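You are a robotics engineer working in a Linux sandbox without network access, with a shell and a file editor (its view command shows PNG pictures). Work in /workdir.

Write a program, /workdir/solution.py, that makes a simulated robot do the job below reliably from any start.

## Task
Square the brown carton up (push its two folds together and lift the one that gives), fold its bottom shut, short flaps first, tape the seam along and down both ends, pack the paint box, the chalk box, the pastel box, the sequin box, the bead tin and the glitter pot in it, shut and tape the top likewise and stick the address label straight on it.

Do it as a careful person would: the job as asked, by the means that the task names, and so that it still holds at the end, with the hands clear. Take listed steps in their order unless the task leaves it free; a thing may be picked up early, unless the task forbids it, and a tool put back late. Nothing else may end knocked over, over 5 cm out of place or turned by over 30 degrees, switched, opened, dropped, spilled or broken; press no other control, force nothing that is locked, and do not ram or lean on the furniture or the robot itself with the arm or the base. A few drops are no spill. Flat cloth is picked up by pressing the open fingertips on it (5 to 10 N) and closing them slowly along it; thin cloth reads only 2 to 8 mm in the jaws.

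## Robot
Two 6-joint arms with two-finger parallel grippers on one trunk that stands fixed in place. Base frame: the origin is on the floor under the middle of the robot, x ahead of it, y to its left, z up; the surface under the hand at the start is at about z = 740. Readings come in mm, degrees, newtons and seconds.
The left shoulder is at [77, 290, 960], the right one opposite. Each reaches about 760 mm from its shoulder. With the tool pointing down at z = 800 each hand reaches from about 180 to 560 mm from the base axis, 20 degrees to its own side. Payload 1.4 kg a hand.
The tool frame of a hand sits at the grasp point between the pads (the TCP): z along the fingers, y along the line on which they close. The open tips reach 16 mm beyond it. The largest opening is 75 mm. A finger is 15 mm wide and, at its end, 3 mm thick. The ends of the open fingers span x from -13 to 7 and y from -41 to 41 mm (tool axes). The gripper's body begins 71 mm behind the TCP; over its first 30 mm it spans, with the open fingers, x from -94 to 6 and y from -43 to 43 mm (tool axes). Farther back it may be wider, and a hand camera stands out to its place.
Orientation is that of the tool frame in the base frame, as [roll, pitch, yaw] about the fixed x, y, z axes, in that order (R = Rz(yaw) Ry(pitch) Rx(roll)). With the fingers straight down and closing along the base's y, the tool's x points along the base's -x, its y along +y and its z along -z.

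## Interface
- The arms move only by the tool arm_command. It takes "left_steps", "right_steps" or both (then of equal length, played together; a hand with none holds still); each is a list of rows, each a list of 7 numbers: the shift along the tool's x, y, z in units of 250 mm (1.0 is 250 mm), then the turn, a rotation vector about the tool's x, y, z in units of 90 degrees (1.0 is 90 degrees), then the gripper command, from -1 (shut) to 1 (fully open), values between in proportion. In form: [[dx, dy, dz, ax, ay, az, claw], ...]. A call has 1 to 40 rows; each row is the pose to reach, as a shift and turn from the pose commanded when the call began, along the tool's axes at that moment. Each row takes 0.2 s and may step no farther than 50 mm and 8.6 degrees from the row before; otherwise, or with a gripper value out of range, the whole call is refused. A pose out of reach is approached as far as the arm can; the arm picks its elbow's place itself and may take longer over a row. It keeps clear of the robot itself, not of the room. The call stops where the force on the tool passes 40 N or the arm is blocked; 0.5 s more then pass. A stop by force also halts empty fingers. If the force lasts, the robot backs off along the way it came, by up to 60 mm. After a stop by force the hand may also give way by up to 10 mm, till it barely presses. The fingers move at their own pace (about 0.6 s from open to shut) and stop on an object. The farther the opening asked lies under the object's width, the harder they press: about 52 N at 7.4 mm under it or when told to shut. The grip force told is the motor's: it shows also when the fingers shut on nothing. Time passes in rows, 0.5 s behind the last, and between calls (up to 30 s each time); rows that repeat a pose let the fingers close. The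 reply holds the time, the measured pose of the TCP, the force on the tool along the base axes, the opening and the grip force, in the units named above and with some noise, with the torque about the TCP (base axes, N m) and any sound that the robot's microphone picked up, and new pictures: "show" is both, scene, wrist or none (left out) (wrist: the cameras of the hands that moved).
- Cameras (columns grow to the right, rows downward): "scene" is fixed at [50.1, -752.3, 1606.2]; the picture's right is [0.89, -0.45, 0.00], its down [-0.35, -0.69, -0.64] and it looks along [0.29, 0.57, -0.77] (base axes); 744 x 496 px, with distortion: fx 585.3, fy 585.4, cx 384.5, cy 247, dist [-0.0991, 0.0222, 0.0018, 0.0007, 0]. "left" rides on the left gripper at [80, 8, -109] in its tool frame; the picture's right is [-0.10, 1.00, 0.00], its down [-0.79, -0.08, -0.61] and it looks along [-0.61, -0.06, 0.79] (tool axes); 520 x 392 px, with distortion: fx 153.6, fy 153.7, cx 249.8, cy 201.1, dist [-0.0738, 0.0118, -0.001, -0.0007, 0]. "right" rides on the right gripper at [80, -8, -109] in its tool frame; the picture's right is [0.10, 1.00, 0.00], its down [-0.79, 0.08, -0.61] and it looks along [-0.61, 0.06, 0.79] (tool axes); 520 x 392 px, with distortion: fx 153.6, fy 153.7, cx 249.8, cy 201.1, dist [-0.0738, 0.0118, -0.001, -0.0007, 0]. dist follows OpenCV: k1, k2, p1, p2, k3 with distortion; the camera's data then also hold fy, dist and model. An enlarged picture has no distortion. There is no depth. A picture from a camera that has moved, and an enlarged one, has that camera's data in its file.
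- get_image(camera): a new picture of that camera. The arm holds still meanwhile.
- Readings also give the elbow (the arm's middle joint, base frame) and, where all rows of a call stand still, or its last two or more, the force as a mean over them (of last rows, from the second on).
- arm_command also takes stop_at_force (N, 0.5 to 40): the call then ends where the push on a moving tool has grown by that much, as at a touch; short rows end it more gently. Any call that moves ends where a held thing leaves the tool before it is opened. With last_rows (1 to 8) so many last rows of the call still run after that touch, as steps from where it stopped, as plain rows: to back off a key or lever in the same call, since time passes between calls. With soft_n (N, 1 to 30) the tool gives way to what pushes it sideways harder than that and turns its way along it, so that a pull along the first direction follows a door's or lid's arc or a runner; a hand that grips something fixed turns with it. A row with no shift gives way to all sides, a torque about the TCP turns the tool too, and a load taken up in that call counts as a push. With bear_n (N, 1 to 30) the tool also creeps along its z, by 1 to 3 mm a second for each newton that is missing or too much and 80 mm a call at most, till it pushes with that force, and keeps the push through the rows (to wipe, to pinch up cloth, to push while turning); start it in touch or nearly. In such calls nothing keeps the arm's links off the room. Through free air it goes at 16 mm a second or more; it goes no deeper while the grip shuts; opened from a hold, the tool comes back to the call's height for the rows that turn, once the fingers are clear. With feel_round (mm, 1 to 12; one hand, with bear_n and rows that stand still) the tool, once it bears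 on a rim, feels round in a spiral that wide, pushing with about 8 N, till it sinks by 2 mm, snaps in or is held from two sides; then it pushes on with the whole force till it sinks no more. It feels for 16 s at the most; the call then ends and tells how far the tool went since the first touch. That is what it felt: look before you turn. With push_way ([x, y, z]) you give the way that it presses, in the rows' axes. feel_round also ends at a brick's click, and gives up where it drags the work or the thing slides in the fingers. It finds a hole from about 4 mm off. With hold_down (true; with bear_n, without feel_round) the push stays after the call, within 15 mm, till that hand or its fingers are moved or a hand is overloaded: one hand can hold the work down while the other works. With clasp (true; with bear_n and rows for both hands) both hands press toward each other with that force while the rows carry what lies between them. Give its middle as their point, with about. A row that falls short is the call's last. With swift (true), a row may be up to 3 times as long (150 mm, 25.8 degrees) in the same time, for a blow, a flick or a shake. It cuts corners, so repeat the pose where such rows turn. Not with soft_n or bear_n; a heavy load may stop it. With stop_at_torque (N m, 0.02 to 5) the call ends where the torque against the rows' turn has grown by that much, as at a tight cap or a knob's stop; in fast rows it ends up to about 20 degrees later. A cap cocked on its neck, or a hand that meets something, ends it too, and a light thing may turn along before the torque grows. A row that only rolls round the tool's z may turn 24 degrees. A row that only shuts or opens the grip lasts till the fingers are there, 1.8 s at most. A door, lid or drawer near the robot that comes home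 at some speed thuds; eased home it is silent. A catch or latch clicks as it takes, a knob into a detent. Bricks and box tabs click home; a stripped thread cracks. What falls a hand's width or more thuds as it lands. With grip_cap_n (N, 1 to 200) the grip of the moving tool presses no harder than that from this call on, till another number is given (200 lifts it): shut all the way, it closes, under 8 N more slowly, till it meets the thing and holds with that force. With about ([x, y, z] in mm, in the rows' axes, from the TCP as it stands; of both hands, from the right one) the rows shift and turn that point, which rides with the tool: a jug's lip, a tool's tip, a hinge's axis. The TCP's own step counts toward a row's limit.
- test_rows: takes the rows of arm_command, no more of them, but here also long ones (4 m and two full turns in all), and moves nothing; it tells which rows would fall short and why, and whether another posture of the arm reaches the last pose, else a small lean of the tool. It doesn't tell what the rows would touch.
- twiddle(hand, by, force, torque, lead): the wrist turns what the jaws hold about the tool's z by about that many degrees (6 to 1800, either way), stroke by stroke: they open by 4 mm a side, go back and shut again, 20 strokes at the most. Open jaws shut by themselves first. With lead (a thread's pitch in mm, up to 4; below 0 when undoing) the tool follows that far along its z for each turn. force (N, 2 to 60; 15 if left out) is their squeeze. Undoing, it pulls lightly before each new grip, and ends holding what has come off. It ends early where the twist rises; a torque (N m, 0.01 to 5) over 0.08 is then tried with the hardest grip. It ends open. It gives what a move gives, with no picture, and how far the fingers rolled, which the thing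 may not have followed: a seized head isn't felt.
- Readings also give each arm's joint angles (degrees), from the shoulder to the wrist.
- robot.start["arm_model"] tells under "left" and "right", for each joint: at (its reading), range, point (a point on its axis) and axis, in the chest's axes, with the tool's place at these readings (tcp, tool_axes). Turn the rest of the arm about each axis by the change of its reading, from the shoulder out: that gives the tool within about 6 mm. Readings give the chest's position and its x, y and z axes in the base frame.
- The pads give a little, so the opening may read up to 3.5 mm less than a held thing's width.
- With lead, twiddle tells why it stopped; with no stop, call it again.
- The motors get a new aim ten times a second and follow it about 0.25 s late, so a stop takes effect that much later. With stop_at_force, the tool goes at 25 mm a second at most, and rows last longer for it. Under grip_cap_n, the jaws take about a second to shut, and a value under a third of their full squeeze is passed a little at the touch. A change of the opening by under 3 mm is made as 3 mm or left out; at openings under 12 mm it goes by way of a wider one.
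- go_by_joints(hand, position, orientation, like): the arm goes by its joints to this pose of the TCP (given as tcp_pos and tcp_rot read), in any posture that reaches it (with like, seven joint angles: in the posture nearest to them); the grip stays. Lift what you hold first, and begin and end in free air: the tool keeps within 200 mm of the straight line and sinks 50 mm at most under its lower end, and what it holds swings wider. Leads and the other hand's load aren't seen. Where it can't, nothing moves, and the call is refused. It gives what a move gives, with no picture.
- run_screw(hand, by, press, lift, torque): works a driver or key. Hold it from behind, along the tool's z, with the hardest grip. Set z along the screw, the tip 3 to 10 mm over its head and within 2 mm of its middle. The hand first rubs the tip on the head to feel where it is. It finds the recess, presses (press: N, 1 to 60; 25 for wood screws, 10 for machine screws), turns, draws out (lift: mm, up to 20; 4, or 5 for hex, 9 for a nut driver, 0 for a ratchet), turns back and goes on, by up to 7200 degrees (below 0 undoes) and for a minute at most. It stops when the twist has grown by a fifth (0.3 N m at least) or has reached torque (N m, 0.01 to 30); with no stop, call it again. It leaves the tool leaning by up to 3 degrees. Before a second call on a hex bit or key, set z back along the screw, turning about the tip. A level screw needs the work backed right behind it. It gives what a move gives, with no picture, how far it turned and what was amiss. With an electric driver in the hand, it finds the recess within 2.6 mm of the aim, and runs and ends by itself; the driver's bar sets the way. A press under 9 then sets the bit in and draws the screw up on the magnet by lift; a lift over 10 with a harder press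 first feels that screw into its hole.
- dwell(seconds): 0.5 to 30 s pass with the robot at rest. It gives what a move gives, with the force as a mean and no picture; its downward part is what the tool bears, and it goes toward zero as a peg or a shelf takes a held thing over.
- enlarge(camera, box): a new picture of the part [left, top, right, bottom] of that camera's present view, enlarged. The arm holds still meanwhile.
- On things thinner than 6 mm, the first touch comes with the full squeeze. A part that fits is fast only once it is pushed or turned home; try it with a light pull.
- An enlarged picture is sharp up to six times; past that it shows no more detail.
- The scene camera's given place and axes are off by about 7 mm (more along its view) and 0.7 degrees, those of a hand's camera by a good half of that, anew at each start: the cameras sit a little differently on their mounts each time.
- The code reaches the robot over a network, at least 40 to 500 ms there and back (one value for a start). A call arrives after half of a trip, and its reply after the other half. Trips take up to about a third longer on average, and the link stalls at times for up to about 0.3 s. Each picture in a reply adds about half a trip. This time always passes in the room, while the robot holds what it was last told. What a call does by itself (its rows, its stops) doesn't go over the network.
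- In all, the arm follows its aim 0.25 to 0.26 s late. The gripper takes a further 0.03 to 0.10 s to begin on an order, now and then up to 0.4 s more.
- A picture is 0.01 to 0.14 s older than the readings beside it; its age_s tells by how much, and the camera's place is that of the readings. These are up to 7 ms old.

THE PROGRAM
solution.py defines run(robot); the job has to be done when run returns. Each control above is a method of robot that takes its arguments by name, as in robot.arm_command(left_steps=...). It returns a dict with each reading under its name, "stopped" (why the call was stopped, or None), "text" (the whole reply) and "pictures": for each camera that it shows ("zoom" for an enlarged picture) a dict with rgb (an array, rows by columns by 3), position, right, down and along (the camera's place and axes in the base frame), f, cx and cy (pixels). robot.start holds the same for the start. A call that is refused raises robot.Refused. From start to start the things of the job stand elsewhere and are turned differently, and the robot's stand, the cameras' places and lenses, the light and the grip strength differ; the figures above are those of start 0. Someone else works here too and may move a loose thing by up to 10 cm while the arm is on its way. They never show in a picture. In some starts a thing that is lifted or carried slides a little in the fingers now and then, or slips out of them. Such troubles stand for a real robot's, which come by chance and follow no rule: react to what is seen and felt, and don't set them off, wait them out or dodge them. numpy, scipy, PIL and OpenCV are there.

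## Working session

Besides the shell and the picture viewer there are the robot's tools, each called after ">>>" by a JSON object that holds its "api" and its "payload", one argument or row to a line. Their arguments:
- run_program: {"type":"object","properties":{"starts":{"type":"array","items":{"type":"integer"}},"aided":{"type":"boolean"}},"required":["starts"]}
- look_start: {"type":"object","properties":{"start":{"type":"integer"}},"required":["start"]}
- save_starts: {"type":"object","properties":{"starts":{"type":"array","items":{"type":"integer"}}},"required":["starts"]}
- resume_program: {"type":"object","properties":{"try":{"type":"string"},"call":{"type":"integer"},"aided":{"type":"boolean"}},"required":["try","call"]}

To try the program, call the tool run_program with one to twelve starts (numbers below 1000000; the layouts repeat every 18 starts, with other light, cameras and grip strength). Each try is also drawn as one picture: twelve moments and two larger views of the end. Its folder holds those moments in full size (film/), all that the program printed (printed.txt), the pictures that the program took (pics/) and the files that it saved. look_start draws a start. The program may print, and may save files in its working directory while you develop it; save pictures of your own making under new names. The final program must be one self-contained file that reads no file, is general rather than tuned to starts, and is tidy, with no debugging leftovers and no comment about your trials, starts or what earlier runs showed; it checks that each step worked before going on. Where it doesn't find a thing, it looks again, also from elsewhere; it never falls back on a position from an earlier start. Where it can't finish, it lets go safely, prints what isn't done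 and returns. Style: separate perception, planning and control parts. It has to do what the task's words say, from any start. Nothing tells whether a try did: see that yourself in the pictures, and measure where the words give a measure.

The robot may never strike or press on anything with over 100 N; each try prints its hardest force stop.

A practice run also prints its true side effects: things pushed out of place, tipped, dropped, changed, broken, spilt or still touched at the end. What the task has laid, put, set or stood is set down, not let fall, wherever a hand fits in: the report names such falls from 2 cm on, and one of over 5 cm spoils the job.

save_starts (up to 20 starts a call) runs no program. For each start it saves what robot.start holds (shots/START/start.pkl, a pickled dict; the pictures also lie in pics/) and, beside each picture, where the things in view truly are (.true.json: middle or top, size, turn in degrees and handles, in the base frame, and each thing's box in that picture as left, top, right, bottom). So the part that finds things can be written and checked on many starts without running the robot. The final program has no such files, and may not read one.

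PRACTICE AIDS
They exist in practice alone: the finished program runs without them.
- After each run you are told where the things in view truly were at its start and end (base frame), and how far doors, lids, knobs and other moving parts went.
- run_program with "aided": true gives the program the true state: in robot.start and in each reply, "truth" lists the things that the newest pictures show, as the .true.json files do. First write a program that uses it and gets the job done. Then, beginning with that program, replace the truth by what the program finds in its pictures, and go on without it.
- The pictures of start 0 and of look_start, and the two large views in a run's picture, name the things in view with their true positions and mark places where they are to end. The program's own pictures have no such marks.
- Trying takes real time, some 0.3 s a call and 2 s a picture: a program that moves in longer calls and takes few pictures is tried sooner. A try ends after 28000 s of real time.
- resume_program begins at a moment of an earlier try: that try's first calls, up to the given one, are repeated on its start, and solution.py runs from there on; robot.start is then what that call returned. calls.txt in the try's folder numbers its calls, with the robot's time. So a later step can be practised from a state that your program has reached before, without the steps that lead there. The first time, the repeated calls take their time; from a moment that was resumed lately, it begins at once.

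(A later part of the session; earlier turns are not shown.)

>>> {"api": "run_program", "payload": {
  "starts": [108,109,110,111,112,113,114,115,116,117,118,119]
}}

```text
start 108: the program ran to its end; ended at 1889 s after 831 calls; force stops 0; side effects: none; picture: runs/095_start108/film.png
truly, at the start (base frame, mm): brown carton middle [262.0, -102.0, 742.0], turned -89.0 degrees; paint box middle [388.0, 121.0, 754.0], turned -3.0 degrees; brown carton inside top [218.0, -103.0, 828.0], turned -89.0 degrees; chalk box middle [224.0, 132.0, 751.0], turned 129.0 degrees; pastel box middle [233.0, 252.0, 750.0], turned 140.0 degrees; sequin box middle [472.0, 220.0, 752.0], turned -160.0 degrees; bead tin middle [609.0, 114.0, 752.0], turned 107.0 degrees; glitter pot middle [499.0, 135.0, 756.0], turned 63.0 degrees; address label middle [602.0, -460.0, 815.0], turned -83.0 degrees; brown carton front top flap middle [356.0, -100.0, 742.0], turned to 0.0 degrees (shut 90.0, open 0.0); brown carton back top flap middle [360.0, -270.0, 752.0], turned to 0.0 degrees (shut 90.0, open 0.0); brown carton left top flap middle [351.0, -65.0, 749.0], turned to 0.0 degrees (shut 90.0, open 0.0); brown carton back wall middle [266.0, -272.0, 752.0], turned to 178.0 degrees (shut 90.0, open 0.0); brown carton left wall middle [261.0, -67.0, 749.0], turned to 2.0 degrees (shut 90.0, open 0.0); brown carton front bottom flap middle [168.0, -105.0, 742.0], turned to 0.0 degrees (shut 90.0, open 0.0); brown carton left bottom flap middle [171.0, -69.0, 749.0], turned to 0.0 degrees (shut 90.0, open 0.0)
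truly, at the end (base frame, mm): brown carton middle [470.0, -89.0, 792.0], turned -113.0 degrees; paint box middle [420.0, -69.0, 761.0], turned -112.0 degrees; brown carton inside top [390.0, -55.0, 748.0], turned -113.0 degrees; chalk box middle [355.0, -41.0, 758.0], turned -113.0 degrees; pastel box middle [357.0, -40.0, 779.0], turned -115.0 degrees; sequin box middle [423.0, -69.0, 787.0], turned 69.0 degrees; bead tin middle [419.0, -73.0, 811.0], turned 76.0 degrees; glitter pot middle [357.0, -44.0, 805.0], turned 37.0 degrees; address label middle [425.0, -74.0, 845.0], turned -22.0 degrees; red tape gun middle [349.0, -507.0, 769.0], turned 12.0 degrees; wooden gift tray middle [250.0, 480.0, 755.0], turned -90.0 degrees; brown carton right top flap middle [358.0, -129.0, 839.0], turned to 90.0 degrees (shut 90.0, open 0.0); brown carton right wall middle [342.0, -169.0, 792.0], turned to 88.8 degrees (shut 90.0, open 0.0); brown carton front top flap middle [430.0, -72.0, 843.0], turned to 90.3 degrees (shut 90.0, open 0.0); needle case middle [351.0, 658.0, 763.0], turned 90.0 degrees; brown carton back top flap middle [349.0, -42.0, 843.0], turned to 89.9 degrees (shut 90.0, open 0.0)
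truly, parts that move: brown carton front top flap turns from 90 (shut) to 0 (open) degrees: 0 at the start, -1.5 to 90.3 on the way, 90.3 at the end; brown carton back top flap turns from 90 (shut) to 0 (open) degrees: 0 at the start, -1.4 to 90.3 on the way, 89.9 at the end; brown carton left top flap turns from 90 (shut) to 0 (open) degrees: 0 at the start, 0 to 149.3 on the way, 90.6 at the end; brown carton back wall turns from 90 (shut) to 0 (open) degrees: 178 at the start, 45 to 178 on the way, 91.2 at the end; brown carton left wall turns from 90 (shut) to 0 (open) degrees: 2 at the start, 2 to 104.3 on the way, 88.8 at the end; brown carton front bottom flap turns from 90 (shut) to 0 (open) degrees: 0 at the start, 0 to 90.3 on the way, 90 at the end; brown carton left bottom flap turns from 90 (shut) to 0 (open) degrees: 0 at the start, 0 to 146.2 on the way, 89.7 at the end; brown carton back bottom flap turns from 90 (shut) to 0 (open) degrees: 0 at the start, -0.1 to 90.3 on the way, 90 at the end
The carton is packed, taped and labelled.

start 109: the program ran to its end; ended at 941 s after 385 calls; force stops 0; side effects: none; picture: runs/095_start109/film.png
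truly, at the start (base frame, mm): brown carton middle [397.0, -84.0, 742.0], turned -95.0 degrees; paint box middle [375.0, 103.0, 754.0], turned 100.0 degrees; brown carton inside top [352.0, -80.0, 829.0], turned -95.0 degrees; chalk box middle [485.0, 208.0, 751.0], turned 10.0 degrees; pastel box middle [291.0, 223.0, 750.0], turned 163.0 degrees; sequin box middle [646.0, 139.0, 752.0], turned 13.0 degrees; bead tin middle [484.0, 107.0, 752.0], turned -22.0 degrees; glitter pot middle [263.0, 132.0, 756.0], turned 42.0 degrees; address label middle [643.0, -438.0, 815.0], turned -98.0 degrees; wooden gift tray middle [299.0, 480.0, 755.0], turned -90.0 degrees; brown carton front bottom flap middle [303.0, -76.0, 742.0], turned to 0.0 degrees (shut 90.0, open 0.0); brown carton left bottom flap middle [310.0, -42.0, 749.0], turned to 0.0 degrees (shut 90.0, open 0.0); brown carton back bottom flap middle [289.0, -246.0, 752.0], turned to 0.0 degrees (shut 90.0, open 0.0); brown carton left wall middle [400.0, -49.0, 749.0], turned to 2.0 degrees (shut 90.0, open 0.0); round tape measure middle [344.0, 658.0, 752.0], turned 90.0 degrees; brown carton back wall middle [383.0, -253.0, 752.0], turned to 178.0 degrees (shut 90.0, open 0.0)
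truly, at the end (base frame, mm): brown carton middle [379.0, -72.0, 876.0], turned -117.0 degrees; paint box middle [375.0, 103.0, 754.0], turned 100.0 degrees; brown carton inside top [456.0, -111.0, 921.0], turned -117.0 degrees; chalk box middle [485.0, 208.0, 751.0], turned 10.0 degrees; pastel box middle [291.0, 223.0, 750.0], turned 163.0 degrees; sequin box middle [646.0, 139.0, 752.0], turned 13.0 degrees; bead tin middle [484.0, 107.0, 752.0], turned -22.0 degrees; glitter pot middle [263.0, 132.0, 756.0], turned 42.0 degrees; address label middle [643.0, -438.0, 815.0], turned -98.0 degrees; brown carton right bottom flap middle [346.0, -263.0, 966.0], turned to -1.5 degrees (shut 90.0, open 0.0); brown carton back bottom flap middle [426.0, -237.0, 970.0], turned to 1.4 degrees (shut 90.0, open 0.0); brown carton right wall middle [347.0, -263.0, 876.0], turned to 42.2 degrees (shut 90.0, open 0.0); brown carton back wall middle [427.0, -238.0, 876.0], turned to 137.8 degrees (shut 90.0, open 0.0); brown carton right top flap middle [347.0, -262.0, 787.0], turned to -0.0 degrees (shut 90.0, open 0.0); wooden gift tray middle [299.0, 480.0, 755.0], turned -90.0 degrees; brown carton front bottom flap middle [378.0, -72.0, 970.0], turned to -0.9 degrees (shut 90.0, open 0.0)
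truly, parts that move: brown carton front bottom flap turns from 90 (shut) to 0 (open) degrees: 0 at the start, -4.6 to 0.2 on the way, -0.9 at the end; brown carton left bottom flap turns from 90 (shut) to 0 (open) degrees: 0 at the start, -0.1 to 11.1 on the way, 0.5 at the end; brown carton back bottom flap turns from 90 (shut) to 0 (open) degrees: 0 at the start, -2.7 to 4.8 on the way, 1.4 at the end; brown carton left wall turns from 90 (shut) to 0 (open) degrees: 2 at the start, 2 to 105.6 on the way, 42.2 at the end; brown carton back wall turns from 90 (shut) to 0 (open) degrees: 178 at the start, 45 to 178 on the way, 137.8 at the end; brown carton right bottom flap turns from 90 (shut) to 0 (open) degrees: -0 at the start, -1.7 to 11.4 on the way, -1.5 at the end; brown carton right wall turns from 90 (shut) to 0 (open) degrees: 2 at the start, 2 to 135 on the way, 42.2 at the end; brown carton left top flap turns from 90 (shut) to 0 (open) degrees: 0 at the start, 0 to 1.6 on the way, 0.6 at the end
Trying to square the carton up: a move was stopped: stopped in row 12 (right hand): the held thing left the tool; the commanded pose is now the measured one
Trying to fold the short bottom flaps: the carton was not found
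Trying to fold the short bottom flaps: the fingers missed the flap
Trying to fold the short bottom flaps: the fingers missed the flap
Trying to fold the short bottom flaps: the fingers missed the flap
Trying to fold the short bottom flaps: the fingers missed the flap
Trying to fold the short bottom flaps: the fingers missed the flap
Not done: fold the short bottom flaps; fold the long bottom flaps; tape the bottom; turn the carton over; pack the paint box; pack the chalk box; pack the pastel box; pack the sequin box; pack the bead tin; pack the glitter pot; fold the short top flaps; fold the long top flaps; tape the top; put the tape gun back; stick the label on

start 110: the program ran to its end; ended at 1722 s after 753 calls; force stops 0; side effects: none; picture: runs/095_start110/film.png
truly, at the start (base frame, mm): paint box middle [491.0, 204.0, 754.0], turned 76.0 degrees; brown carton inside top [339.0, 10.0, 828.0], turned -107.0 degrees; chalk box middle [339.0, 202.0, 751.0], turned -43.0 degrees; pastel box middle [363.0, 325.0, 750.0], turned -98.0 degrees; sequin box middle [547.0, 358.0, 752.0], turned -8.0 degrees; bead tin middle [655.0, 336.0, 752.0], turned -130.0 degrees; glitter pot middle [263.0, 344.0, 756.0], turned 101.0 degrees; address label middle [668.0, -367.0, 815.0], turned -80.0 degrees; brown carton front bottom flap middle [292.0, 24.0, 742.0], turned to 0.0 degrees (shut 90.0, open 0.0); brown carton left bottom flap middle [306.0, 57.0, 749.0], turned to 0.0 degrees (shut 90.0, open 0.0); brown carton back bottom flap middle [243.0, -139.0, 752.0], turned to 0.0 degrees (shut 90.0, open 0.0); brown carton left wall middle [392.0, 31.0, 749.0], turned to 2.0 degrees (shut 90.0, open 0.0); brown carton back wall middle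 [333.0, -166.0, 752.0], turned to 178.0 degrees (shut 90.0, open 0.0); brown carton right bottom flap middle [237.0, -174.0, 745.0], turned to -0.0 degrees (shut 90.0, open 0.0); brown carton right wall middle [323.0, -200.0, 745.0], turned to 2.0 degrees (shut 90.0, open 0.0); brown carton left top flap middle [478.0, 5.0, 749.0], turned to 0.0 degrees (shut 90.0, open 0.0)
truly, at the end (base frame, mm): brown carton middle [501.0, -81.0, 792.0], turned -113.0 degrees; paint box middle [448.0, -63.0, 761.0], turned -115.0 degrees; brown carton inside top [421.0, -46.0, 748.0], turned -113.0 degrees; chalk box middle [387.0, -29.0, 758.0], turned 64.0 degrees; pastel box middle [384.0, -38.0, 779.0], turned -114.0 degrees; sequin box middle [449.0, -65.0, 787.0], turned -114.0 degrees; bead tin middle [448.0, -64.0, 811.0], turned -46.0 degrees; glitter pot middle [389.0, -32.0, 805.0], turned -85.0 degrees; address label middle [454.0, -66.0, 845.0], turned -23.0 degrees; red tape gun middle [439.0, -417.0, 769.0], turned 3.0 degrees; brown carton right top flap middle [388.0, -120.0, 839.0], turned to 90.0 degrees (shut 90.0, open 0.0); brown carton right wall middle [372.0, -160.0, 792.0], turned to 88.5 degrees (shut 90.0, open 0.0); wooden gift tray middle [299.0, 580.0, 755.0], turned -90.0 degrees; brown carton back top flap middle [380.0, -33.0, 843.0], turned to 89.9 degrees (shut 90.0, open 0.0); brown carton front top flap middle [461.0, -64.0, 843.0], turned to 90.3 degrees (shut 90.0, open 0.0)
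truly, parts that move: brown carton front bottom flap turns from 90 (shut) to 0 (open) degrees: 0 at the start, -1.8 to 90.3 on the way, 90 at the end; brown carton left bottom flap turns from 90 (shut) to 0 (open) degrees: 0 at the start, 0 to 148.4 on the way, 89.7 at the end; brown carton back bottom flap turns from 90 (shut) to 0 (open) degrees: 0 at the start, -2.1 to 90.3 on the way, 90 at the end; brown carton left wall turns from 90 (shut) to 0 (open) degrees: 2 at the start, 2 to 105.3 on the way, 88.5 at the end; brown carton back wall turns from 90 (shut) to 0 (open) degrees: 178 at the start, 45 to 178 on the way, 91.5 at the end; brown carton right bottom flap turns from 90 (shut) to 0 (open) degrees: -0 at the start, -0 to 145.7 on the way, 89.7 at the end; brown carton right wall turns from 90 (shut) to 0 (open) degrees: 2 at the start, 2 to 135 on the way, 88.5 at the end; brown carton left top flap turns from 90 (shut) to 0 (open) degrees: 0 at the start, 0 to 149.1 on the way, 90.6 at the end
The carton is packed, taped and labelled.

start 111: the program ran to its end; ended at 1938 s after 794 calls; force stops 0; side effects: none; picture: runs/095_start111/film.png
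truly, at the start (base frame, mm): brown carton middle [392.0, 69.0, 742.0], turned -82.0 degrees; paint box middle [536.0, 273.0, 754.0], turned 88.0 degrees; brown carton inside top [348.0, 63.0, 828.0], turned -82.0 degrees; chalk box middle [374.0, 247.0, 751.0], turned -2.0 degrees; pastel box middle [426.0, 363.0, 750.0], turned -40.0 degrees; sequin box middle [384.0, 454.0, 752.0], turned -22.0 degrees; bead tin middle [543.0, 376.0, 752.0], turned -118.0 degrees; glitter pot middle [692.0, 393.0, 756.0], turned -40.0 degrees; address label middle [711.0, -349.0, 815.0], turned -59.0 degrees; brown carton back bottom flap middle [323.0, -112.0, 752.0], turned to 0.0 degrees (shut 90.0, open 0.0); brown carton front bottom flap middle [299.0, 56.0, 742.0], turned to 0.0 degrees (shut 90.0, open 0.0); brown carton left bottom flap middle [298.0, 91.0, 749.0], turned to 0.0 degrees (shut 90.0, open 0.0); brown carton back wall middle [416.0, -99.0, 752.0], turned to 178.0 degrees (shut 90.0, open 0.0); brown carton left wall middle [387.0, 104.0, 749.0], turned to 2.0 degrees (shut 90.0, open 0.0); brown carton back top flap middle [509.0, -86.0, 752.0], turned to 0.0 degrees (shut 90.0, open 0.0); brown carton front top flap middle [485.0, 82.0, 742.0], turned to 0.0 degrees (shut 90.0, open 0.0)
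truly, at the end (base frame, mm): brown carton middle [507.0, -74.0, 792.0], turned -113.0 degrees; paint box middle [455.0, -58.0, 761.0], turned -114.0 degrees; brown carton inside top [427.0, -41.0, 748.0], turned -113.0 degrees; chalk box middle [390.0, -28.0, 758.0], turned 65.0 degrees; pastel box middle [391.0, -29.0, 779.0], turned 66.0 degrees; sequin box middle [455.0, -57.0, 787.0], turned -113.0 degrees; bead tin middle [455.0, -56.0, 811.0], turned 8.0 degrees; glitter pot middle [392.0, -30.0, 805.0], turned 175.0 degrees; address label middle [460.0, -57.0, 845.0], turned -22.0 degrees; red tape gun middle [441.0, -378.0, 769.0], turned 9.0 degrees; brown carton right top flap middle [396.0, -114.0, 839.0], turned to 90.0 degrees (shut 90.0, open 0.0); brown carton right wall middle [379.0, -154.0, 792.0], turned to 89.1 degrees (shut 90.0, open 0.0); wooden gift tray middle [349.0, 630.0, 755.0], turned -90.0 degrees; brown carton back top flap middle [386.0, -26.0, 843.0], turned to 89.9 degrees (shut 90.0, open 0.0); brown carton front top flap middle [467.0, -57.0, 843.0], turned to 90.3 degrees (shut 90.0, open 0.0)
truly, parts that move: brown carton back bottom flap turns from 90 (shut) to 0 (open) degrees: 0 at the start, 0 to 90.3 on the way, 90 at the end; brown carton front bottom flap turns from 90 (shut) to 0 (open) degrees: 0 at the start, 0 to 90.3 on the way, 90 at the end; brown carton left bottom flap turns from 90 (shut) to 0 (open) degrees: 0 at the start, 0 to 144.2 on the way, 89.7 at the end; brown carton back wall turns from 90 (shut) to 0 (open) degrees: 178 at the start, 45 to 178 on the way, 90.9 at the end; brown carton left wall turns from 90 (shut) to 0 (open) degrees: 2 at the start, 2 to 102.1 on the way, 89.1 at the end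; brown carton back top flap turns from 90 (shut) to 0 (open) degrees: 0 at the start, -0.4 to 90.3 on the way, 89.9 at the end; brown carton front top flap turns from 90 (shut) to 0 (open) degrees: 0 at the start, -1.1 to 90.3 on the way, 90.3 at the end; brown carton left top flap turns from 90 (shut) to 0 (open) degrees: 0 at the start, 0 to 145.5 on the way, 90 at the end
The carton is packed, taped and labelled.

start 112: the program ran to its end; ended at 1830 s after 821 calls; force stops 0; side effects: none; picture: runs/095_start112/film.png
truly, at the start (base frame, mm): paint box middle [465.0, 187.0, 754.0], turned 158.0 degrees; brown carton inside top [400.0, -45.0, 828.0], turned -110.0 degrees; chalk box middle [345.0, 187.0, 751.0], turned -102.0 degrees; pastel box middle [447.0, 299.0, 750.0], turned -51.0 degrees; sequin box middle [589.0, 113.0, 752.0], turned 129.0 degrees; bead tin middle [569.0, 216.0, 752.0], turned -116.0 degrees; glitter pot middle [677.0, 190.0, 756.0], turned 167.0 degrees; address label middle [681.0, -525.0, 815.0], turned -95.0 degrees; brown carton back bottom flap middle [294.0, -187.0, 752.0], turned to 0.0 degrees (shut 90.0, open 0.0); brown carton right bottom flap middle [285.0, -221.0, 745.0], turned to -0.0 degrees (shut 90.0, open 0.0); brown carton back wall middle [382.0, -220.0, 752.0], turned to 178.0 degrees (shut 90.0, open 0.0); brown carton front bottom flap middle [353.0, -28.0, 742.0], turned to 0.0 degrees (shut 90.0, open 0.0); brown carton left bottom flap middle [369.0, 4.0, 749.0], turned to 0.0 degrees (shut 90.0, open 0.0); brown carton right wall middle [369.0, -253.0, 745.0], turned to 2.0 degrees (shut 90.0, open 0.0); brown carton left wall middle [454.0, -28.0, 749.0], turned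 to 2.0 degrees (shut 90.0, open 0.0); brown carton back top flap middle [470.0, -253.0, 752.0], turned to 0.0 degrees (shut 90.0, open 0.0)
truly, at the end (base frame, mm): paint box middle [449.0, -74.0, 761.0], turned 126.0 degrees; brown carton inside top [422.0, -88.0, 748.0], turned -52.0 degrees; chalk box middle [394.0, -116.0, 758.0], turned -55.0 degrees; pastel box middle [392.0, -113.0, 779.0], turned 124.0 degrees; sequin box middle [449.0, -75.0, 787.0], turned 128.0 degrees; bead tin middle [449.0, -73.0, 811.0], turned -53.0 degrees; glitter pot middle [392.0, -111.0, 805.0], turned -60.0 degrees; address label middle [681.0, -525.0, 815.0], turned -95.0 degrees; wooden gift tray middle [350.0, 480.0, 755.0], turned -90.0 degrees; brown carton back top flap middle [392.0, -120.0, 843.0], turned to 90.3 degrees (shut 90.0, open 0.0); brown carton back wall middle [357.0, -146.0, 792.0], turned to 92.3 degrees (shut 90.0, open 0.0); brown carton right top flap middle [471.0, -153.0, 839.0], turned to 90.3 degrees (shut 90.0, open 0.0); red tape gun middle [498.0, -534.0, 767.0], turned 81.0 degrees; brown carton right wall middle [499.0, -187.0, 792.0], turned to 87.7 degrees (shut 90.0, open 0.0); ribbon roll middle [220.0, 658.0, 753.0], turned 90.0 degrees; round tape measure middle [394.0, 658.0, 752.0], turned 90.0 degrees
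truly, parts that move: brown carton back bottom flap turns from 90 (shut) to 0 (open) degrees: 0 at the start, -0.4 to 90.3 on the way, 90 at the end; brown carton right bottom flap turns from 90 (shut) to 0 (open) degrees: -0 at the start, -0 to 148.3 on the way, 89.7 at the end; brown carton back wall turns from 90 (shut) to 0 (open) degrees: 178 at the start, 45 to 178 on the way, 92.3 at the end; brown carton front bottom flap turns from 90 (shut) to 0 (open) degrees: 0 at the start, -0.5 to 90.3 on the way, 90 at the end; brown carton left bottom flap turns from 90 (shut) to 0 (open) degrees: 0 at the start, 0 to 147.1 on the way, 89.7 at the end; brown carton right wall turns from 90 (shut) to 0 (open) degrees: 2 at the start, 2 to 135 on the way, 87.7 at the end; brown carton left wall turns from 90 (shut) to 0 (open) degrees: 2 at the start, 2 to 105.5 on the way, 87.7 at the end; brown carton back top flap turns from 90 (shut) to 0 (open) degrees: 0 at the start, -0.3 to 90.3 on the way, 90.3 at the end
Trying to pack the sequin box: the left hand does not hold what it should
Trying to tape the top: a move was stopped: stopped in row 37 (right hand): the held thing left the tool; the commanded pose is now the measured one
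Trying to tape the top: the tape gun was not found
Trying to tape the top: the tape gun was not found
Trying to tape the top: the tape gun was not found
Trying to tape the top: the tape gun was not found
Trying to tape the top: the tape gun was not found
Not done: tape the top; put the tape gun back; stick the label on

start 113: the program ran to its end; ended at 1697 s after 743 calls; force stops 0; side effects: none; picture: runs/095_start113/film.png
truly, at the start (base frame, mm): paint box middle [436.0, 311.0, 754.0], turned -36.0 degrees; brown carton inside top [320.0, 72.0, 828.0], turned -77.0 degrees; chalk box middle [295.0, 313.0, 751.0], turned -25.0 degrees; pastel box middle [286.0, 460.0, 750.0], turned 119.0 degrees; sequin box middle [571.0, 346.0, 752.0], turned 66.0 degrees; bead tin middle [640.0, 448.0, 752.0], turned 24.0 degrees; glitter pot middle [396.0, 424.0, 756.0], turned 9.0 degrees; address label middle [650.0, -284.0, 815.0], turned -123.0 degrees; brown carton left bottom flap middle [268.0, 96.0, 749.0], turned to 0.0 degrees (shut 90.0, open 0.0); brown carton front bottom flap middle [272.0, 61.0, 742.0], turned to 0.0 degrees (shut 90.0, open 0.0); brown carton left wall middle [355.0, 117.0, 749.0], turned to 2.0 degrees (shut 90.0, open 0.0); brown carton back bottom flap middle [311.0, -104.0, 752.0], turned to 0.0 degrees (shut 90.0, open 0.0); brown carton back wall middle [402.0, -83.0, 752.0], turned to 178.0 degrees (shut 90.0, open 0.0); brown carton right bottom flap middle [323.0, -138.0, 745.0], turned to -0.0 degrees (shut 90.0, open 0.0); brown carton left top flap middle [443.0, 137.0, 749.0], turned to 0.0 degrees (shut 90.0, open 0.0); brown carton front top flap middle [455.0, 104.0, 742.0], turned to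 0.0 degrees (shut 90.0, open 0.0)
truly, at the end (base frame, mm): brown carton middle [498.0, -17.0, 792.0], turned -114.0 degrees; paint box middle [446.0, -1.0, 761.0], turned -118.0 degrees; brown carton inside top [419.0, 19.0, 748.0], turned -114.0 degrees; chalk box middle [383.0, 31.0, 758.0], turned 63.0 degrees; pastel box middle [382.0, 29.0, 779.0], turned 64.0 degrees; sequin box middle [449.0, 4.0, 787.0], turned 64.0 degrees; glitter pot middle [384.0, 28.0, 805.0], turned -60.0 degrees; address label middle [449.0, -2.0, 845.0], turned -24.0 degrees; red tape gun middle [395.0, -307.0, 769.0], turned -2.0 degrees; brown carton right wall middle [367.0, -95.0, 792.0], turned to 88.0 degrees (shut 90.0, open 0.0); brown carton right top flap middle [384.0, -55.0, 839.0], turned to 90.0 degrees (shut 90.0, open 0.0); brown carton left top flap middle [451.0, 87.0, 839.0], turned to 90.0 degrees (shut 90.0, open 0.0); brown carton left wall middle [467.0, 127.0, 792.0], turned to 88.0 degrees (shut 90.0, open 0.0); wooden gift tray middle [300.0, 680.0, 755.0], turned -90.0 degrees; brown carton back top flap middle [376.0, 31.0, 843.0], turned to 89.9 degrees (shut 90.0, open 0.0)
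truly, parts that move: brown carton left bottom flap turns from 90 (shut) to 0 (open) degrees: 0 at the start, 0 to 143.8 on the way, 89.7 at the end; brown carton front bottom flap turns from 90 (shut) to 0 (open) degrees: 0 at the start, -5.4 to 90.3 on the way, 90 at the end; brown carton left wall turns from 90 (shut) to 0 (open) degrees: 2 at the start, 2 to 105.8 on the way, 88 at the end; brown carton back bottom flap turns from 90 (shut) to 0 (open) degrees: 0 at the start, -6.4 to 90.3 on the way, 90 at the end; brown carton back wall turns from 90 (shut) to 0 (open) degrees: 178 at the start, 45 to 178 on the way, 92 at the end; brown carton right bottom flap turns from 90 (shut) to 0 (open) degrees: -0 at the start, -0 to 149.6 on the way, 89.7 at the end; brown carton left top flap turns from 90 (shut) to 0 (open) degrees: 0 at the start, 0 to 143.4 on the way, 90 at the end; brown carton front top flap turns from 90 (shut) to 0 (open) degrees: 0 at the start, -1 to 90.3 on the way, 90.3 at the end
The carton is packed, taped and labelled.

start 114: the program ran to its end; ended at 2005 s after 746 calls; force stops 0; side effects: none; picture: runs/095_start114/film.png
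truly, at the start (base frame, mm): brown carton middle [317.0, 112.0, 742.0], turned -75.0 degrees; paint box middle [396.0, 354.0, 754.0], turned -171.0 degrees; brown carton inside top [274.0, 100.0, 828.0], turned -75.0 degrees; chalk box middle [263.0, 327.0, 751.0], turned 122.0 degrees; pastel box middle [283.0, 449.0, 750.0], turned -75.0 degrees; sequin box middle [511.0, 255.0, 752.0], turned 106.0 degrees; bead tin middle [515.0, 368.0, 752.0], turned 46.0 degrees; glitter pot middle [539.0, 454.0, 756.0], turned -83.0 degrees; address label middle [684.0, -284.0, 815.0], turned -91.0 degrees; brown carton back bottom flap middle [271.0, -77.0, 752.0], turned to 0.0 degrees (shut 90.0, open 0.0); brown carton back wall middle [361.0, -52.0, 752.0], turned to 178.0 degrees (shut 90.0, open 0.0); brown carton front bottom flap middle [227.0, 88.0, 742.0], turned to 0.0 degrees (shut 90.0, open 0.0); brown carton left bottom flap middle [221.0, 122.0, 749.0], turned to 0.0 degrees (shut 90.0, open 0.0); wooden gift tray middle [299.0, 680.0, 755.0], turned -90.0 degrees; brown carton right bottom flap middle [283.0, -110.0, 745.0], turned to -0.0 degrees (shut 90.0, open 0.0); brown carton left wall middle [308.0, 146.0, 749.0], turned to 2.0 degrees (shut 90.0, open 0.0)
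truly, at the end (base frame, mm): brown carton middle [508.0, -19.0, 792.0], turned -111.0 degrees; paint box middle [457.0, 0.0, 761.0], turned 67.0 degrees; brown carton inside top [427.0, 13.0, 748.0], turned -111.0 degrees; chalk box middle [392.0, 25.0, 758.0], turned -114.0 degrees; pastel box middle [390.0, 23.0, 779.0], turned 67.0 degrees; sequin box middle [459.0, -2.0, 787.0], turned -113.0 degrees; glitter pot middle [394.0, 27.0, 805.0], turned 65.0 degrees; address label middle [461.0, -5.0, 845.0], turned -22.0 degrees; red tape gun middle [407.0, -290.0, 769.0], turned 24.0 degrees; brown carton right wall middle [382.0, -102.0, 792.0], turned to 89.1 degrees (shut 90.0, open 0.0); brown carton right top flap middle [398.0, -61.0, 839.0], turned to 90.0 degrees (shut 90.0, open 0.0); brown carton left top flap middle [456.0, 85.0, 839.0], turned to 90.0 degrees (shut 90.0, open 0.0); brown carton left wall middle [471.0, 125.0, 792.0], turned to 89.1 degrees (shut 90.0, open 0.0); brown carton back top flap middle [386.0, 26.0, 843.0], turned to 89.8 degrees (shut 90.0, open 0.0); wooden gift tray middle [299.0, 680.0, 755.0], turned -90.0 degrees
truly, parts that move: brown carton back bottom flap turns from 90 (shut) to 0 (open) degrees: 0 at the start, 0 to 90.3 on the way, 90 at the end; brown carton back wall turns from 90 (shut) to 0 (open) degrees: 178 at the start, 45 to 178 on the way, 90.9 at the end; brown carton front bottom flap turns from 90 (shut) to 0 (open) degrees: 0 at the start, 0 to 90.3 on the way, 90 at the end; brown carton left bottom flap turns from 90 (shut) to 0 (open) degrees: 0 at the start, 0 to 143.4 on the way, 89.7 at the end; brown carton right bottom flap turns from 90 (shut) to 0 (open) degrees: -0 at the start, -0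 to 145.4 on the way, 89.7 at the end; brown carton left wall turns from 90 (shut) to 0 (open) degrees: 2 at the start, 2 to 105.9 on the way, 89.1 at the end; brown carton right wall turns from 90 (shut) to 0 (open) degrees: 2 at the start, 2 to 135 on the way, 89.1 at the end; brown carton left top flap turns from 90 (shut) to 0 (open) degrees: 0 at the start, 0 to 143.8 on the way, 90 at the end
The carton is packed, taped and labelled.

start 115: the program ran to its end; ended at 1809 s after 762 calls; force stops 0; side effects: none; picture: runs/095_start115/film.png
truly, at the start (base frame, mm): brown carton middle [470.0, -42.0, 742.0], turned -87.0 degrees; paint box middle [556.0, 174.0, 754.0], turned -70.0 degrees; brown carton inside top [425.0, -45.0, 828.0], turned -87.0 degrees; chalk box middle [367.0, 170.0, 751.0], turned -1.0 degrees; pastel box middle [470.0, 276.0, 750.0], turned 9.0 degrees; sequin box middle [727.0, 240.0, 752.0], turned -93.0 degrees; bead tin middle [591.0, 287.0, 752.0], turned -29.0 degrees; glitter pot middle [358.0, 301.0, 756.0], turned -168.0 degrees; address label middle [749.0, -414.0, 815.0], turned -75.0 degrees; brown carton front bottom flap middle [376.0, -47.0, 742.0], turned to 0.0 degrees (shut 90.0, open 0.0); brown carton back bottom flap middle [385.0, -217.0, 752.0], turned to 0.0 degrees (shut 90.0, open 0.0); wooden gift tray middle [399.0, 530.0, 755.0], turned -90.0 degrees; brown carton left bottom flap middle [378.0, -12.0, 749.0], turned to 0.0 degrees (shut 90.0, open 0.0); ribbon roll middle [270.0, 708.0, 753.0], turned 90.0 degrees; brown carton back wall middle [479.0, -212.0, 752.0], turned to 178.0 degrees (shut 90.0, open 0.0); brown carton left wall middle [468.0, -7.0, 749.0],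 turned to 2.0 degrees (shut 90.0, open 0.0)
truly, at the end (base frame, mm): brown carton middle [503.0, -95.0, 792.0], turned -115.0 degrees; paint box middle [453.0, -80.0, 761.0], turned -117.0 degrees; brown carton inside top [424.0, -59.0, 748.0], turned -115.0 degrees; chalk box middle [390.0, -45.0, 758.0], turned 64.0 degrees; pastel box middle [391.0, -44.0, 779.0], turned 63.0 degrees; glitter pot middle [394.0, -48.0, 805.0], turned -13.0 degrees; address label middle [457.0, -77.0, 845.0], turned -24.0 degrees; brown carton right top flap middle [389.0, -132.0, 839.0], turned to 90.0 degrees (shut 90.0, open 0.0); brown carton right wall middle [372.0, -172.0, 792.0], turned to 88.1 degrees (shut 90.0, open 0.0); wooden gift tray middle [399.0, 530.0, 755.0], turned -90.0 degrees; red tape gun middle [510.0, -396.0, 769.0], turned 10.0 degrees; brown carton back top flap middle [382.0, -45.0, 843.0], turned to 89.8 degrees (shut 90.0, open 0.0); brown carton front top flap middle [464.0, -77.0, 843.0], turned to 90.3 degrees (shut 90.0, open 0.0)
truly, parts that move: brown carton front bottom flap turns from 90 (shut) to 0 (open) degrees: 0 at the start, -0.5 to 90.3 on the way, 90 at the end; brown carton back bottom flap turns from 90 (shut) to 0 (open) degrees: 0 at the start, -0.1 to 90.3 on the way, 90 at the end; brown carton left bottom flap turns from 90 (shut) to 0 (open) degrees: 0 at the start, 0 to 147.8 on the way, 89.7 at the end; brown carton back wall turns from 90 (shut) to 0 (open) degrees: 178 at the start, 45 to 178 on the way, 91.9 at the end; brown carton left wall turns from 90 (shut) to 0 (open) degrees: 2 at the start, 2 to 106.7 on the way, 88.1 at the end; brown carton front top flap turns from 90 (shut) to 0 (open) degrees: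 0 at the start, -1.5 to 90.3 on the way, 90.3 at the end; brown carton left top flap turns from 90 (shut) to 0 (open) degrees: 0 at the start, 0 to 149 on the way, 90.5 at the end; brown carton back top flap turns from 90 (shut) to 0 (open) degrees: 0 at the start, 0 to 90.3 on the way, 89.8 at the end
Trying to pack the paint box: the left hand does not hold what it should
The carton is packed, taped and labelled.

start 116: the program ran to its end; ended at 1834 s after 785 calls; force stops 0; side effects: none; picture: runs/095_start116/film.png
truly, at the start (base frame, mm): brown carton middle [483.0, 58.0, 742.0], turned -79.0 degrees; paint box middle [500.0, 355.0, 754.0], turned 68.0 degrees; brown carton inside top [440.0, 49.0, 828.0], turned -79.0 degrees; chalk box middle [375.0, 247.0, 751.0], turned 169.0 degrees; pastel box middle [398.0, 373.0, 750.0], turned -131.0 degrees; sequin box middle [677.0, 294.0, 752.0], turned -21.0 degrees; bead tin middle [630.0, 412.0, 752.0], turned -94.0 degrees; glitter pot middle [584.0, 270.0, 756.0], turned 101.0 degrees; address label middle [723.0, -356.0, 815.0], turned -96.0 degrees; brown carton front bottom flap middle [391.0, 40.0, 742.0], turned to 0.0 degrees (shut 90.0, open 0.0); brown carton left bottom flap middle [388.0, 75.0, 749.0], turned to 0.0 degrees (shut 90.0, open 0.0); brown carton back bottom flap middle [423.0, -127.0, 752.0], turned to 0.0 degrees (shut 90.0, open 0.0); brown carton right bottom flap middle [434.0, -161.0, 745.0], turned to -0.0 degrees (shut 90.0, open 0.0); brown carton left wall middle [477.0, 92.0, 749.0], turned to 2.0 degrees (shut 90.0, open 0.0); brown carton back wall middle [515.0, -109.0, 752.0], turned to 178.0 degrees (shut 90.0, open 0.0); brown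 carton right wall middle [522.0, -144.0, 745.0], turned to 2.0 degrees (shut 90.0, open 0.0)
truly, at the end (base frame, mm): brown carton middle [504.0, -76.0, 792.0], turned -114.0 degrees; paint box middle [454.0, -57.0, 761.0], turned 61.0 degrees; brown carton inside top [425.0, -40.0, 748.0], turned -114.0 degrees; chalk box middle [390.0, -30.0, 758.0], turned -117.0 degrees; pastel box middle [389.0, -28.0, 779.0], turned -115.0 degrees; sequin box middle [454.0, -56.0, 787.0], turned 65.0 degrees; bead tin middle [452.0, -56.0, 811.0], turned 86.0 degrees; glitter pot middle [392.0, -30.0, 805.0], turned -76.0 degrees; address label middle [456.0, -59.0, 845.0], turned -23.0 degrees; brown carton right top flap middle [391.0, -113.0, 839.0], turned to 90.0 degrees (shut 90.0, open 0.0); brown carton right wall middle [374.0, -153.0, 792.0], turned to 88.4 degrees (shut 90.0, open 0.0); red tape gun middle [492.0, -347.0, 769.0], turned 20.0 degrees; wooden gift tray middle [400.0, 630.0, 755.0], turned -90.0 degrees; brown carton back top flap middle [383.0, -26.0, 843.0], turned to 89.9 degrees (shut 90.0, open 0.0); brown carton front top flap middle [465.0, -58.0, 843.0], turned to 90.3 degrees (shut 90.0, open 0.0)
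truly, parts that move: brown carton front bottom flap turns from 90 (shut) to 0 (open) degrees: 0 at the start, 0 to 90.3 on the way, 90 at the end; brown carton left bottom flap turns from 90 (shut) to 0 (open) degrees: 0 at the start, 0 to 146.7 on the way, 89.7 at the end; brown carton back bottom flap turns from 90 (shut) to 0 (open) degrees: 0 at the start, 0 to 90.3 on the way, 90 at the end; brown carton right bottom flap turns from 90 (shut) to 0 (open) degrees: -0 at the start, -0 to 143.9 on the way, 89.7 at the end; brown carton left wall turns from 90 (shut) to 0 (open) degrees: 2 at the start, 2 to 106.5 on the way, 88.4 at the end; brown carton back wall turns from 90 (shut) to 0 (open) degrees: 178 at the start, 45 to 178 on the way, 91.6 at the end; brown carton right wall turns from 90 (shut) to 0 (open) degrees: 2 at the start, 2 to 135 on the way, 88.4 at the end; brown carton back top flap turns from 90 (shut) to 0 (open) degrees: 0 at the start, -0.2 to 90.3 on the way, 89.9 at the end
The carton is packed, taped and labelled.

start 117: the program ran to its end; ended at 1718 s after 757 calls; force stops 0; side effects: none; picture: runs/095_start117/film.png
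truly, at the start (base frame, mm): brown carton middle [398.0, -30.0, 742.0], turned -90.0 degrees; paint box middle [517.0, 277.0, 754.0], turned 116.0 degrees; brown carton inside top [353.0, -30.0, 828.0], turned -90.0 degrees; chalk box middle [270.0, 192.0, 751.0], turned -172.0 degrees; pastel box middle [258.0, 305.0, 750.0], turned 17.0 degrees; sequin box middle [610.0, 275.0, 752.0], turned 21.0 degrees; bead tin middle [583.0, 175.0, 752.0], turned 49.0 degrees; glitter pot middle [414.0, 323.0, 756.0], turned 107.0 degrees; address label middle [653.0, -460.0, 815.0], turned -90.0 degrees; brown carton back bottom flap middle [304.0, -200.0, 752.0], turned to 0.0 degrees (shut 90.0, open 0.0); brown carton front bottom flap middle [304.0, -30.0, 742.0], turned to 0.0 degrees (shut 90.0, open 0.0); brown carton left bottom flap middle [308.0, 5.0, 749.0], turned to 0.0 degrees (shut 90.0, open 0.0); brown carton back wall middle [398.0, -200.0, 752.0], turned to 178.0 degrees (shut 90.0, open 0.0); brown carton left wall middle [398.0, 5.0, 749.0], turned to 2.0 degrees (shut 90.0, open 0.0); wooden gift tray middle [299.0, 530.0, 755.0], turned -90.0 degrees; brown carton back top flap middle [492.0, -200.0, 752.0], turned to 0.0 degrees (shut 90.0, open 0.0)
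truly, at the end (base frame, mm): brown carton middle [502.0, -95.0, 792.0], turned -113.0 degrees; brown carton inside top [422.0, -61.0, 748.0], turned -113.0 degrees; chalk box middle [388.0, -51.0, 758.0], turned -116.0 degrees; pastel box middle [388.0, -51.0, 779.0], turned 64.0 degrees; glitter pot middle [391.0, -49.0, 805.0], turned -180.0 degrees; address label middle [456.0, -80.0, 845.0], turned -23.0 degrees; red tape gun middle [395.0, -458.0, 769.0], turned 10.0 degrees; wooden gift tray middle [299.0, 530.0, 755.0], turned -90.0 degrees; brown carton right top flap middle [389.0, -134.0, 839.0], turned to 90.0 degrees (shut 90.0, open 0.0); brown carton right wall middle [373.0, -174.0, 792.0], turned to 88.7 degrees (shut 90.0, open 0.0); brown carton back top flap middle [381.0, -47.0, 843.0], turned to 89.9 degrees (shut 90.0, open 0.0); brown carton front top flap middle [462.0, -78.0, 843.0], turned to 90.3 degrees (shut 90.0, open 0.0)
truly, parts that move: brown carton back bottom flap turns from 90 (shut) to 0 (open) degrees: 0 at the start, 0 to 90.3 on the way, 90 at the end; brown carton front bottom flap turns from 90 (shut) to 0 (open) degrees: 0 at the start, -0.3 to 90.3 on the way, 90 at the end; brown carton left bottom flap turns from 90 (shut) to 0 (open) degrees: 0 at the start, 0 to 147.7 on the way, 89.7 at the end; brown carton back wall turns from 90 (shut) to 0 (open) degrees: 178 at the start, 45 to 178 on the way, 91.3 at the end; brown carton left wall turns from 90 (shut) to 0 (open) degrees: 2 at the start, 2 to 106.6 on the way, 88.7 at the end; brown carton back top flap turns from 90 (shut) to 0 (open) degrees: 0 at the start, 0 to 90.3 on the way, 89.9 at the end; brown carton front top flap turns from 90 (shut) to 0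 (open) degrees: 0 at the start, -1.5 to 90.3 on the way, 90.3 at the end; brown carton left top flap turns from 90 (shut) to 0 (open) degrees: 0 at the start, 0 to 147.6 on the way, 90 at the end
The carton is packed, taped and labelled.

start 118: the program ran to its end; ended at 1868 s after 753 calls; force stops 0; side effects: none; picture: runs/095_start118/film.png
truly, at the start (base frame, mm): brown carton middle [398.0, 20.0, 742.0], turned -90.0 degrees; paint box middle [433.0, 220.0, 754.0], turned -3.0 degrees; brown carton inside top [353.0, 20.0, 828.0], turned -90.0 degrees; chalk box middle [358.0, 409.0, 751.0], turned 3.0 degrees; pastel box middle [310.0, 254.0, 750.0], turned 59.0 degrees; sequin box middle [439.0, 323.0, 752.0], turned -130.0 degrees; bead tin middle [565.0, 347.0, 752.0], turned 28.0 degrees; glitter pot middle [623.0, 232.0, 756.0], turned 5.0 degrees; address label middle [653.0, -410.0, 815.0], turned -90.0 degrees; wooden gift tray middle [299.0, 580.0, 755.0], turned -90.0 degrees; brown carton front bottom flap middle [304.0, 20.0, 742.0], turned to 0.0 degrees (shut 90.0, open 0.0); brown carton left bottom flap middle [308.0, 55.0, 749.0], turned to 0.0 degrees (shut 90.0, open 0.0); brown carton back bottom flap middle [304.0, -150.0, 752.0], turned to 0.0 degrees (shut 90.0, open 0.0); brown carton left wall middle [398.0, 55.0, 749.0], turned to 2.0 degrees (shut 90.0, open 0.0); brown carton back wall middle [398.0, -150.0, 752.0], turned to 178.0 degrees (shut 90.0, open 0.0); round tape measure middle [344.0, 758.0, 752.0], turned 90.0 degrees
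truly, at the end (base frame, mm): brown carton middle [503.0, -82.0, 792.0], turned -113.0 degrees; paint box middle [449.0, -66.0, 761.0], turned -116.0 degrees; brown carton inside top [423.0, -48.0, 748.0], turned -113.0 degrees; chalk box middle [385.0, -36.0, 758.0], turned 64.0 degrees; pastel box middle [386.0, -36.0, 779.0], turned 67.0 degrees; sequin box middle [450.0, -69.0, 787.0], turned 67.0 degrees; address label middle [454.0, -67.0, 845.0], turned -23.0 degrees; red tape gun middle [394.0, -407.0, 769.0], turned 10.0 degrees; brown carton right top flap middle [389.0, -122.0, 839.0], turned to 90.1 degrees (shut 90.0, open 0.0); brown carton right wall middle [373.0, -162.0, 792.0], turned to 88.1 degrees (shut 90.0, open 0.0); wooden gift tray middle [299.0, 580.0, 755.0], turned -90.0 degrees; brown carton back top flap middle [381.0, -36.0, 843.0], turned to 89.9 degrees (shut 90.0, open 0.0); brown carton front top flap middle [463.0, -65.0, 843.0], turned to 90.3 degrees (shut 90.0, open 0.0)
truly, parts that move: brown carton front bottom flap turns from 90 (shut) to 0 (open) degrees: 0 at the start, -5.8 to 90.3 on the way, 90 at the end; brown carton left bottom flap turns from 90 (shut) to 0 (open) degrees: 0 at the start, 0 to 143.7 on the way, 89.7 at the end; brown carton back bottom flap turns from 90 (shut) to 0 (open) degrees: 0 at the start, -6.1 to 90.3 on the way, 90 at the end; brown carton left wall turns from 90 (shut) to 0 (open) degrees: 2 at the start, 2 to 102.9 on the way, 88.1 at the end; brown carton back wall turns from 90 (shut) to 0 (open) degrees: 178 at the start, 45 to 178 on the way, 91.9 at the end; brown carton front top flap turns from 90 (shut) to 0 (open) degrees: 0 at the start, -0.6 to 90.3 on the way, 90.3 at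 the end; brown carton left top flap turns from 90 (shut) to 0 (open) degrees: 0 at the start, 0 to 144.7 on the way, 90 at the end; brown carton back top flap turns from 90 (shut) to 0 (open) degrees: 0 at the start, -0.2 to 90.3 on the way, 89.9 at the end
The carton is packed, taped and labelled.

start 119: the program ran to its end; ended at 1851 s after 768 calls; force stops 0; side effects: none; picture: runs/095_start119/film.png
truly, at the start (base frame, mm): brown carton middle [350.0, 25.0, 742.0], turned -88.0 degrees; paint box middle [390.0, 239.0, 754.0], turned -169.0 degrees; brown carton inside top [306.0, 24.0, 828.0], turned -88.0 degrees; chalk box middle [229.0, 241.0, 751.0], turned 13.0 degrees; pastel box middle [320.0, 364.0, 750.0], turned 74.0 degrees; sequin box middle [483.0, 455.0, 752.0], turned 138.0 degrees; bead tin middle [483.0, 326.0, 752.0], turned 76.0 degrees; glitter pot middle [541.0, 254.0, 756.0], turned 174.0 degrees; address label middle [603.0, -360.0, 815.0], turned -90.0 degrees; brown carton front bottom flap middle [256.0, 23.0, 742.0], turned to 0.0 degrees (shut 90.0, open 0.0); brown carton left bottom flap middle [259.0, 58.0, 749.0], turned to 0.0 degrees (shut 90.0, open 0.0); brown carton left wall middle [349.0, 60.0, 749.0], turned to 2.0 degrees (shut 90.0, open 0.0); brown carton back bottom flap middle [261.0, -147.0, 752.0], turned to 0.0 degrees (shut 90.0, open 0.0); brown carton back wall middle [355.0, -144.0, 752.0], turned to 178.0 degrees (shut 90.0, open 0.0); brown carton left top flap middle [439.0, 63.0, 749.0], turned to 0.0 degrees (shut 90.0, open 0.0); brown carton front top flap middle [444.0, 28.0, 742.0], turned to 0.0 degrees (shut 90.0, open 0.0)
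truly, at the end (base frame, mm): brown carton middle [484.0, -70.0, 793.0], turned -111.0 degrees; paint box middle [432.0, -56.0, 761.0], turned 69.0 degrees; brown carton inside top [404.0, -38.0, 748.0], turned -111.0 degrees; chalk box middle [368.0, -29.0, 758.0], turned 67.0 degrees; pastel box middle [370.0, -29.0, 779.0], turned 67.0 degrees; sequin box middle [426.0, -61.0, 787.0], turned 69.0 degrees; bead tin middle [423.0, -61.0, 811.0], turned -152.0 degrees; glitter pot middle [364.0, -34.0, 805.0], turned -160.0 degrees; address label middle [436.0, -57.0, 845.0], turned -21.0 degrees; red tape gun middle [346.0, -355.0, 769.0], turned 10.0 degrees; brown carton right top flap middle [373.0, -113.0, 839.0], turned to 89.9 degrees (shut 90.0, open 0.0); brown carton right wall middle [358.0, -154.0, 792.0], turned to 88.2 degrees (shut 90.0, open 0.0); wooden gift tray middle [249.0, 630.0, 755.0], turned -90.0 degrees; brown carton back top flap middle [361.0, -27.0, 843.0], turned to 89.7 degrees (shut 90.0, open 0.0); brown carton front top flap middle [444.0, -54.0, 843.0], turned to 90.1 degrees (shut 90.0, open 0.0)
truly, parts that move: brown carton front bottom flap turns from 90 (shut) to 0 (open) degrees: 0 at the start, -3.9 to 90.3 on the way, 89.9 at the end; brown carton left bottom flap turns from 90 (shut) to 0 (open) degrees: 0 at the start, 0 to 142.5 on the way, 89.7 at the end; brown carton left wall turns from 90 (shut) to 0 (open) degrees: 2 at the start, 2 to 100.6 on the way, 88.2 at the end; brown carton back bottom flap turns from 90 (shut) to 0 (open) degrees: 0 at the start, -3.8 to 90.3 on the way, 89.9 at the end; brown carton back wall turns from 90 (shut) to 0 (open) degrees: 178 at the start, 45 to 178 on the way, 91.8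 at the end; brown carton left top flap turns from 90 (shut) to 0 (open) degrees: 0 at the start, 0 to 144.9 on the way, 89.9 at the end; brown carton front top flap turns from 90 (shut) to 0 (open) degrees: 0 at the start, -1.5 to 90.3 on the way, 90.1 at the end; brown carton back top flap turns from 90 (shut) to 0 (open) degrees: 0 at the start, 0 to 90.3 on the way, 89.7 at the end
The carton is packed, taped and labelled.
```

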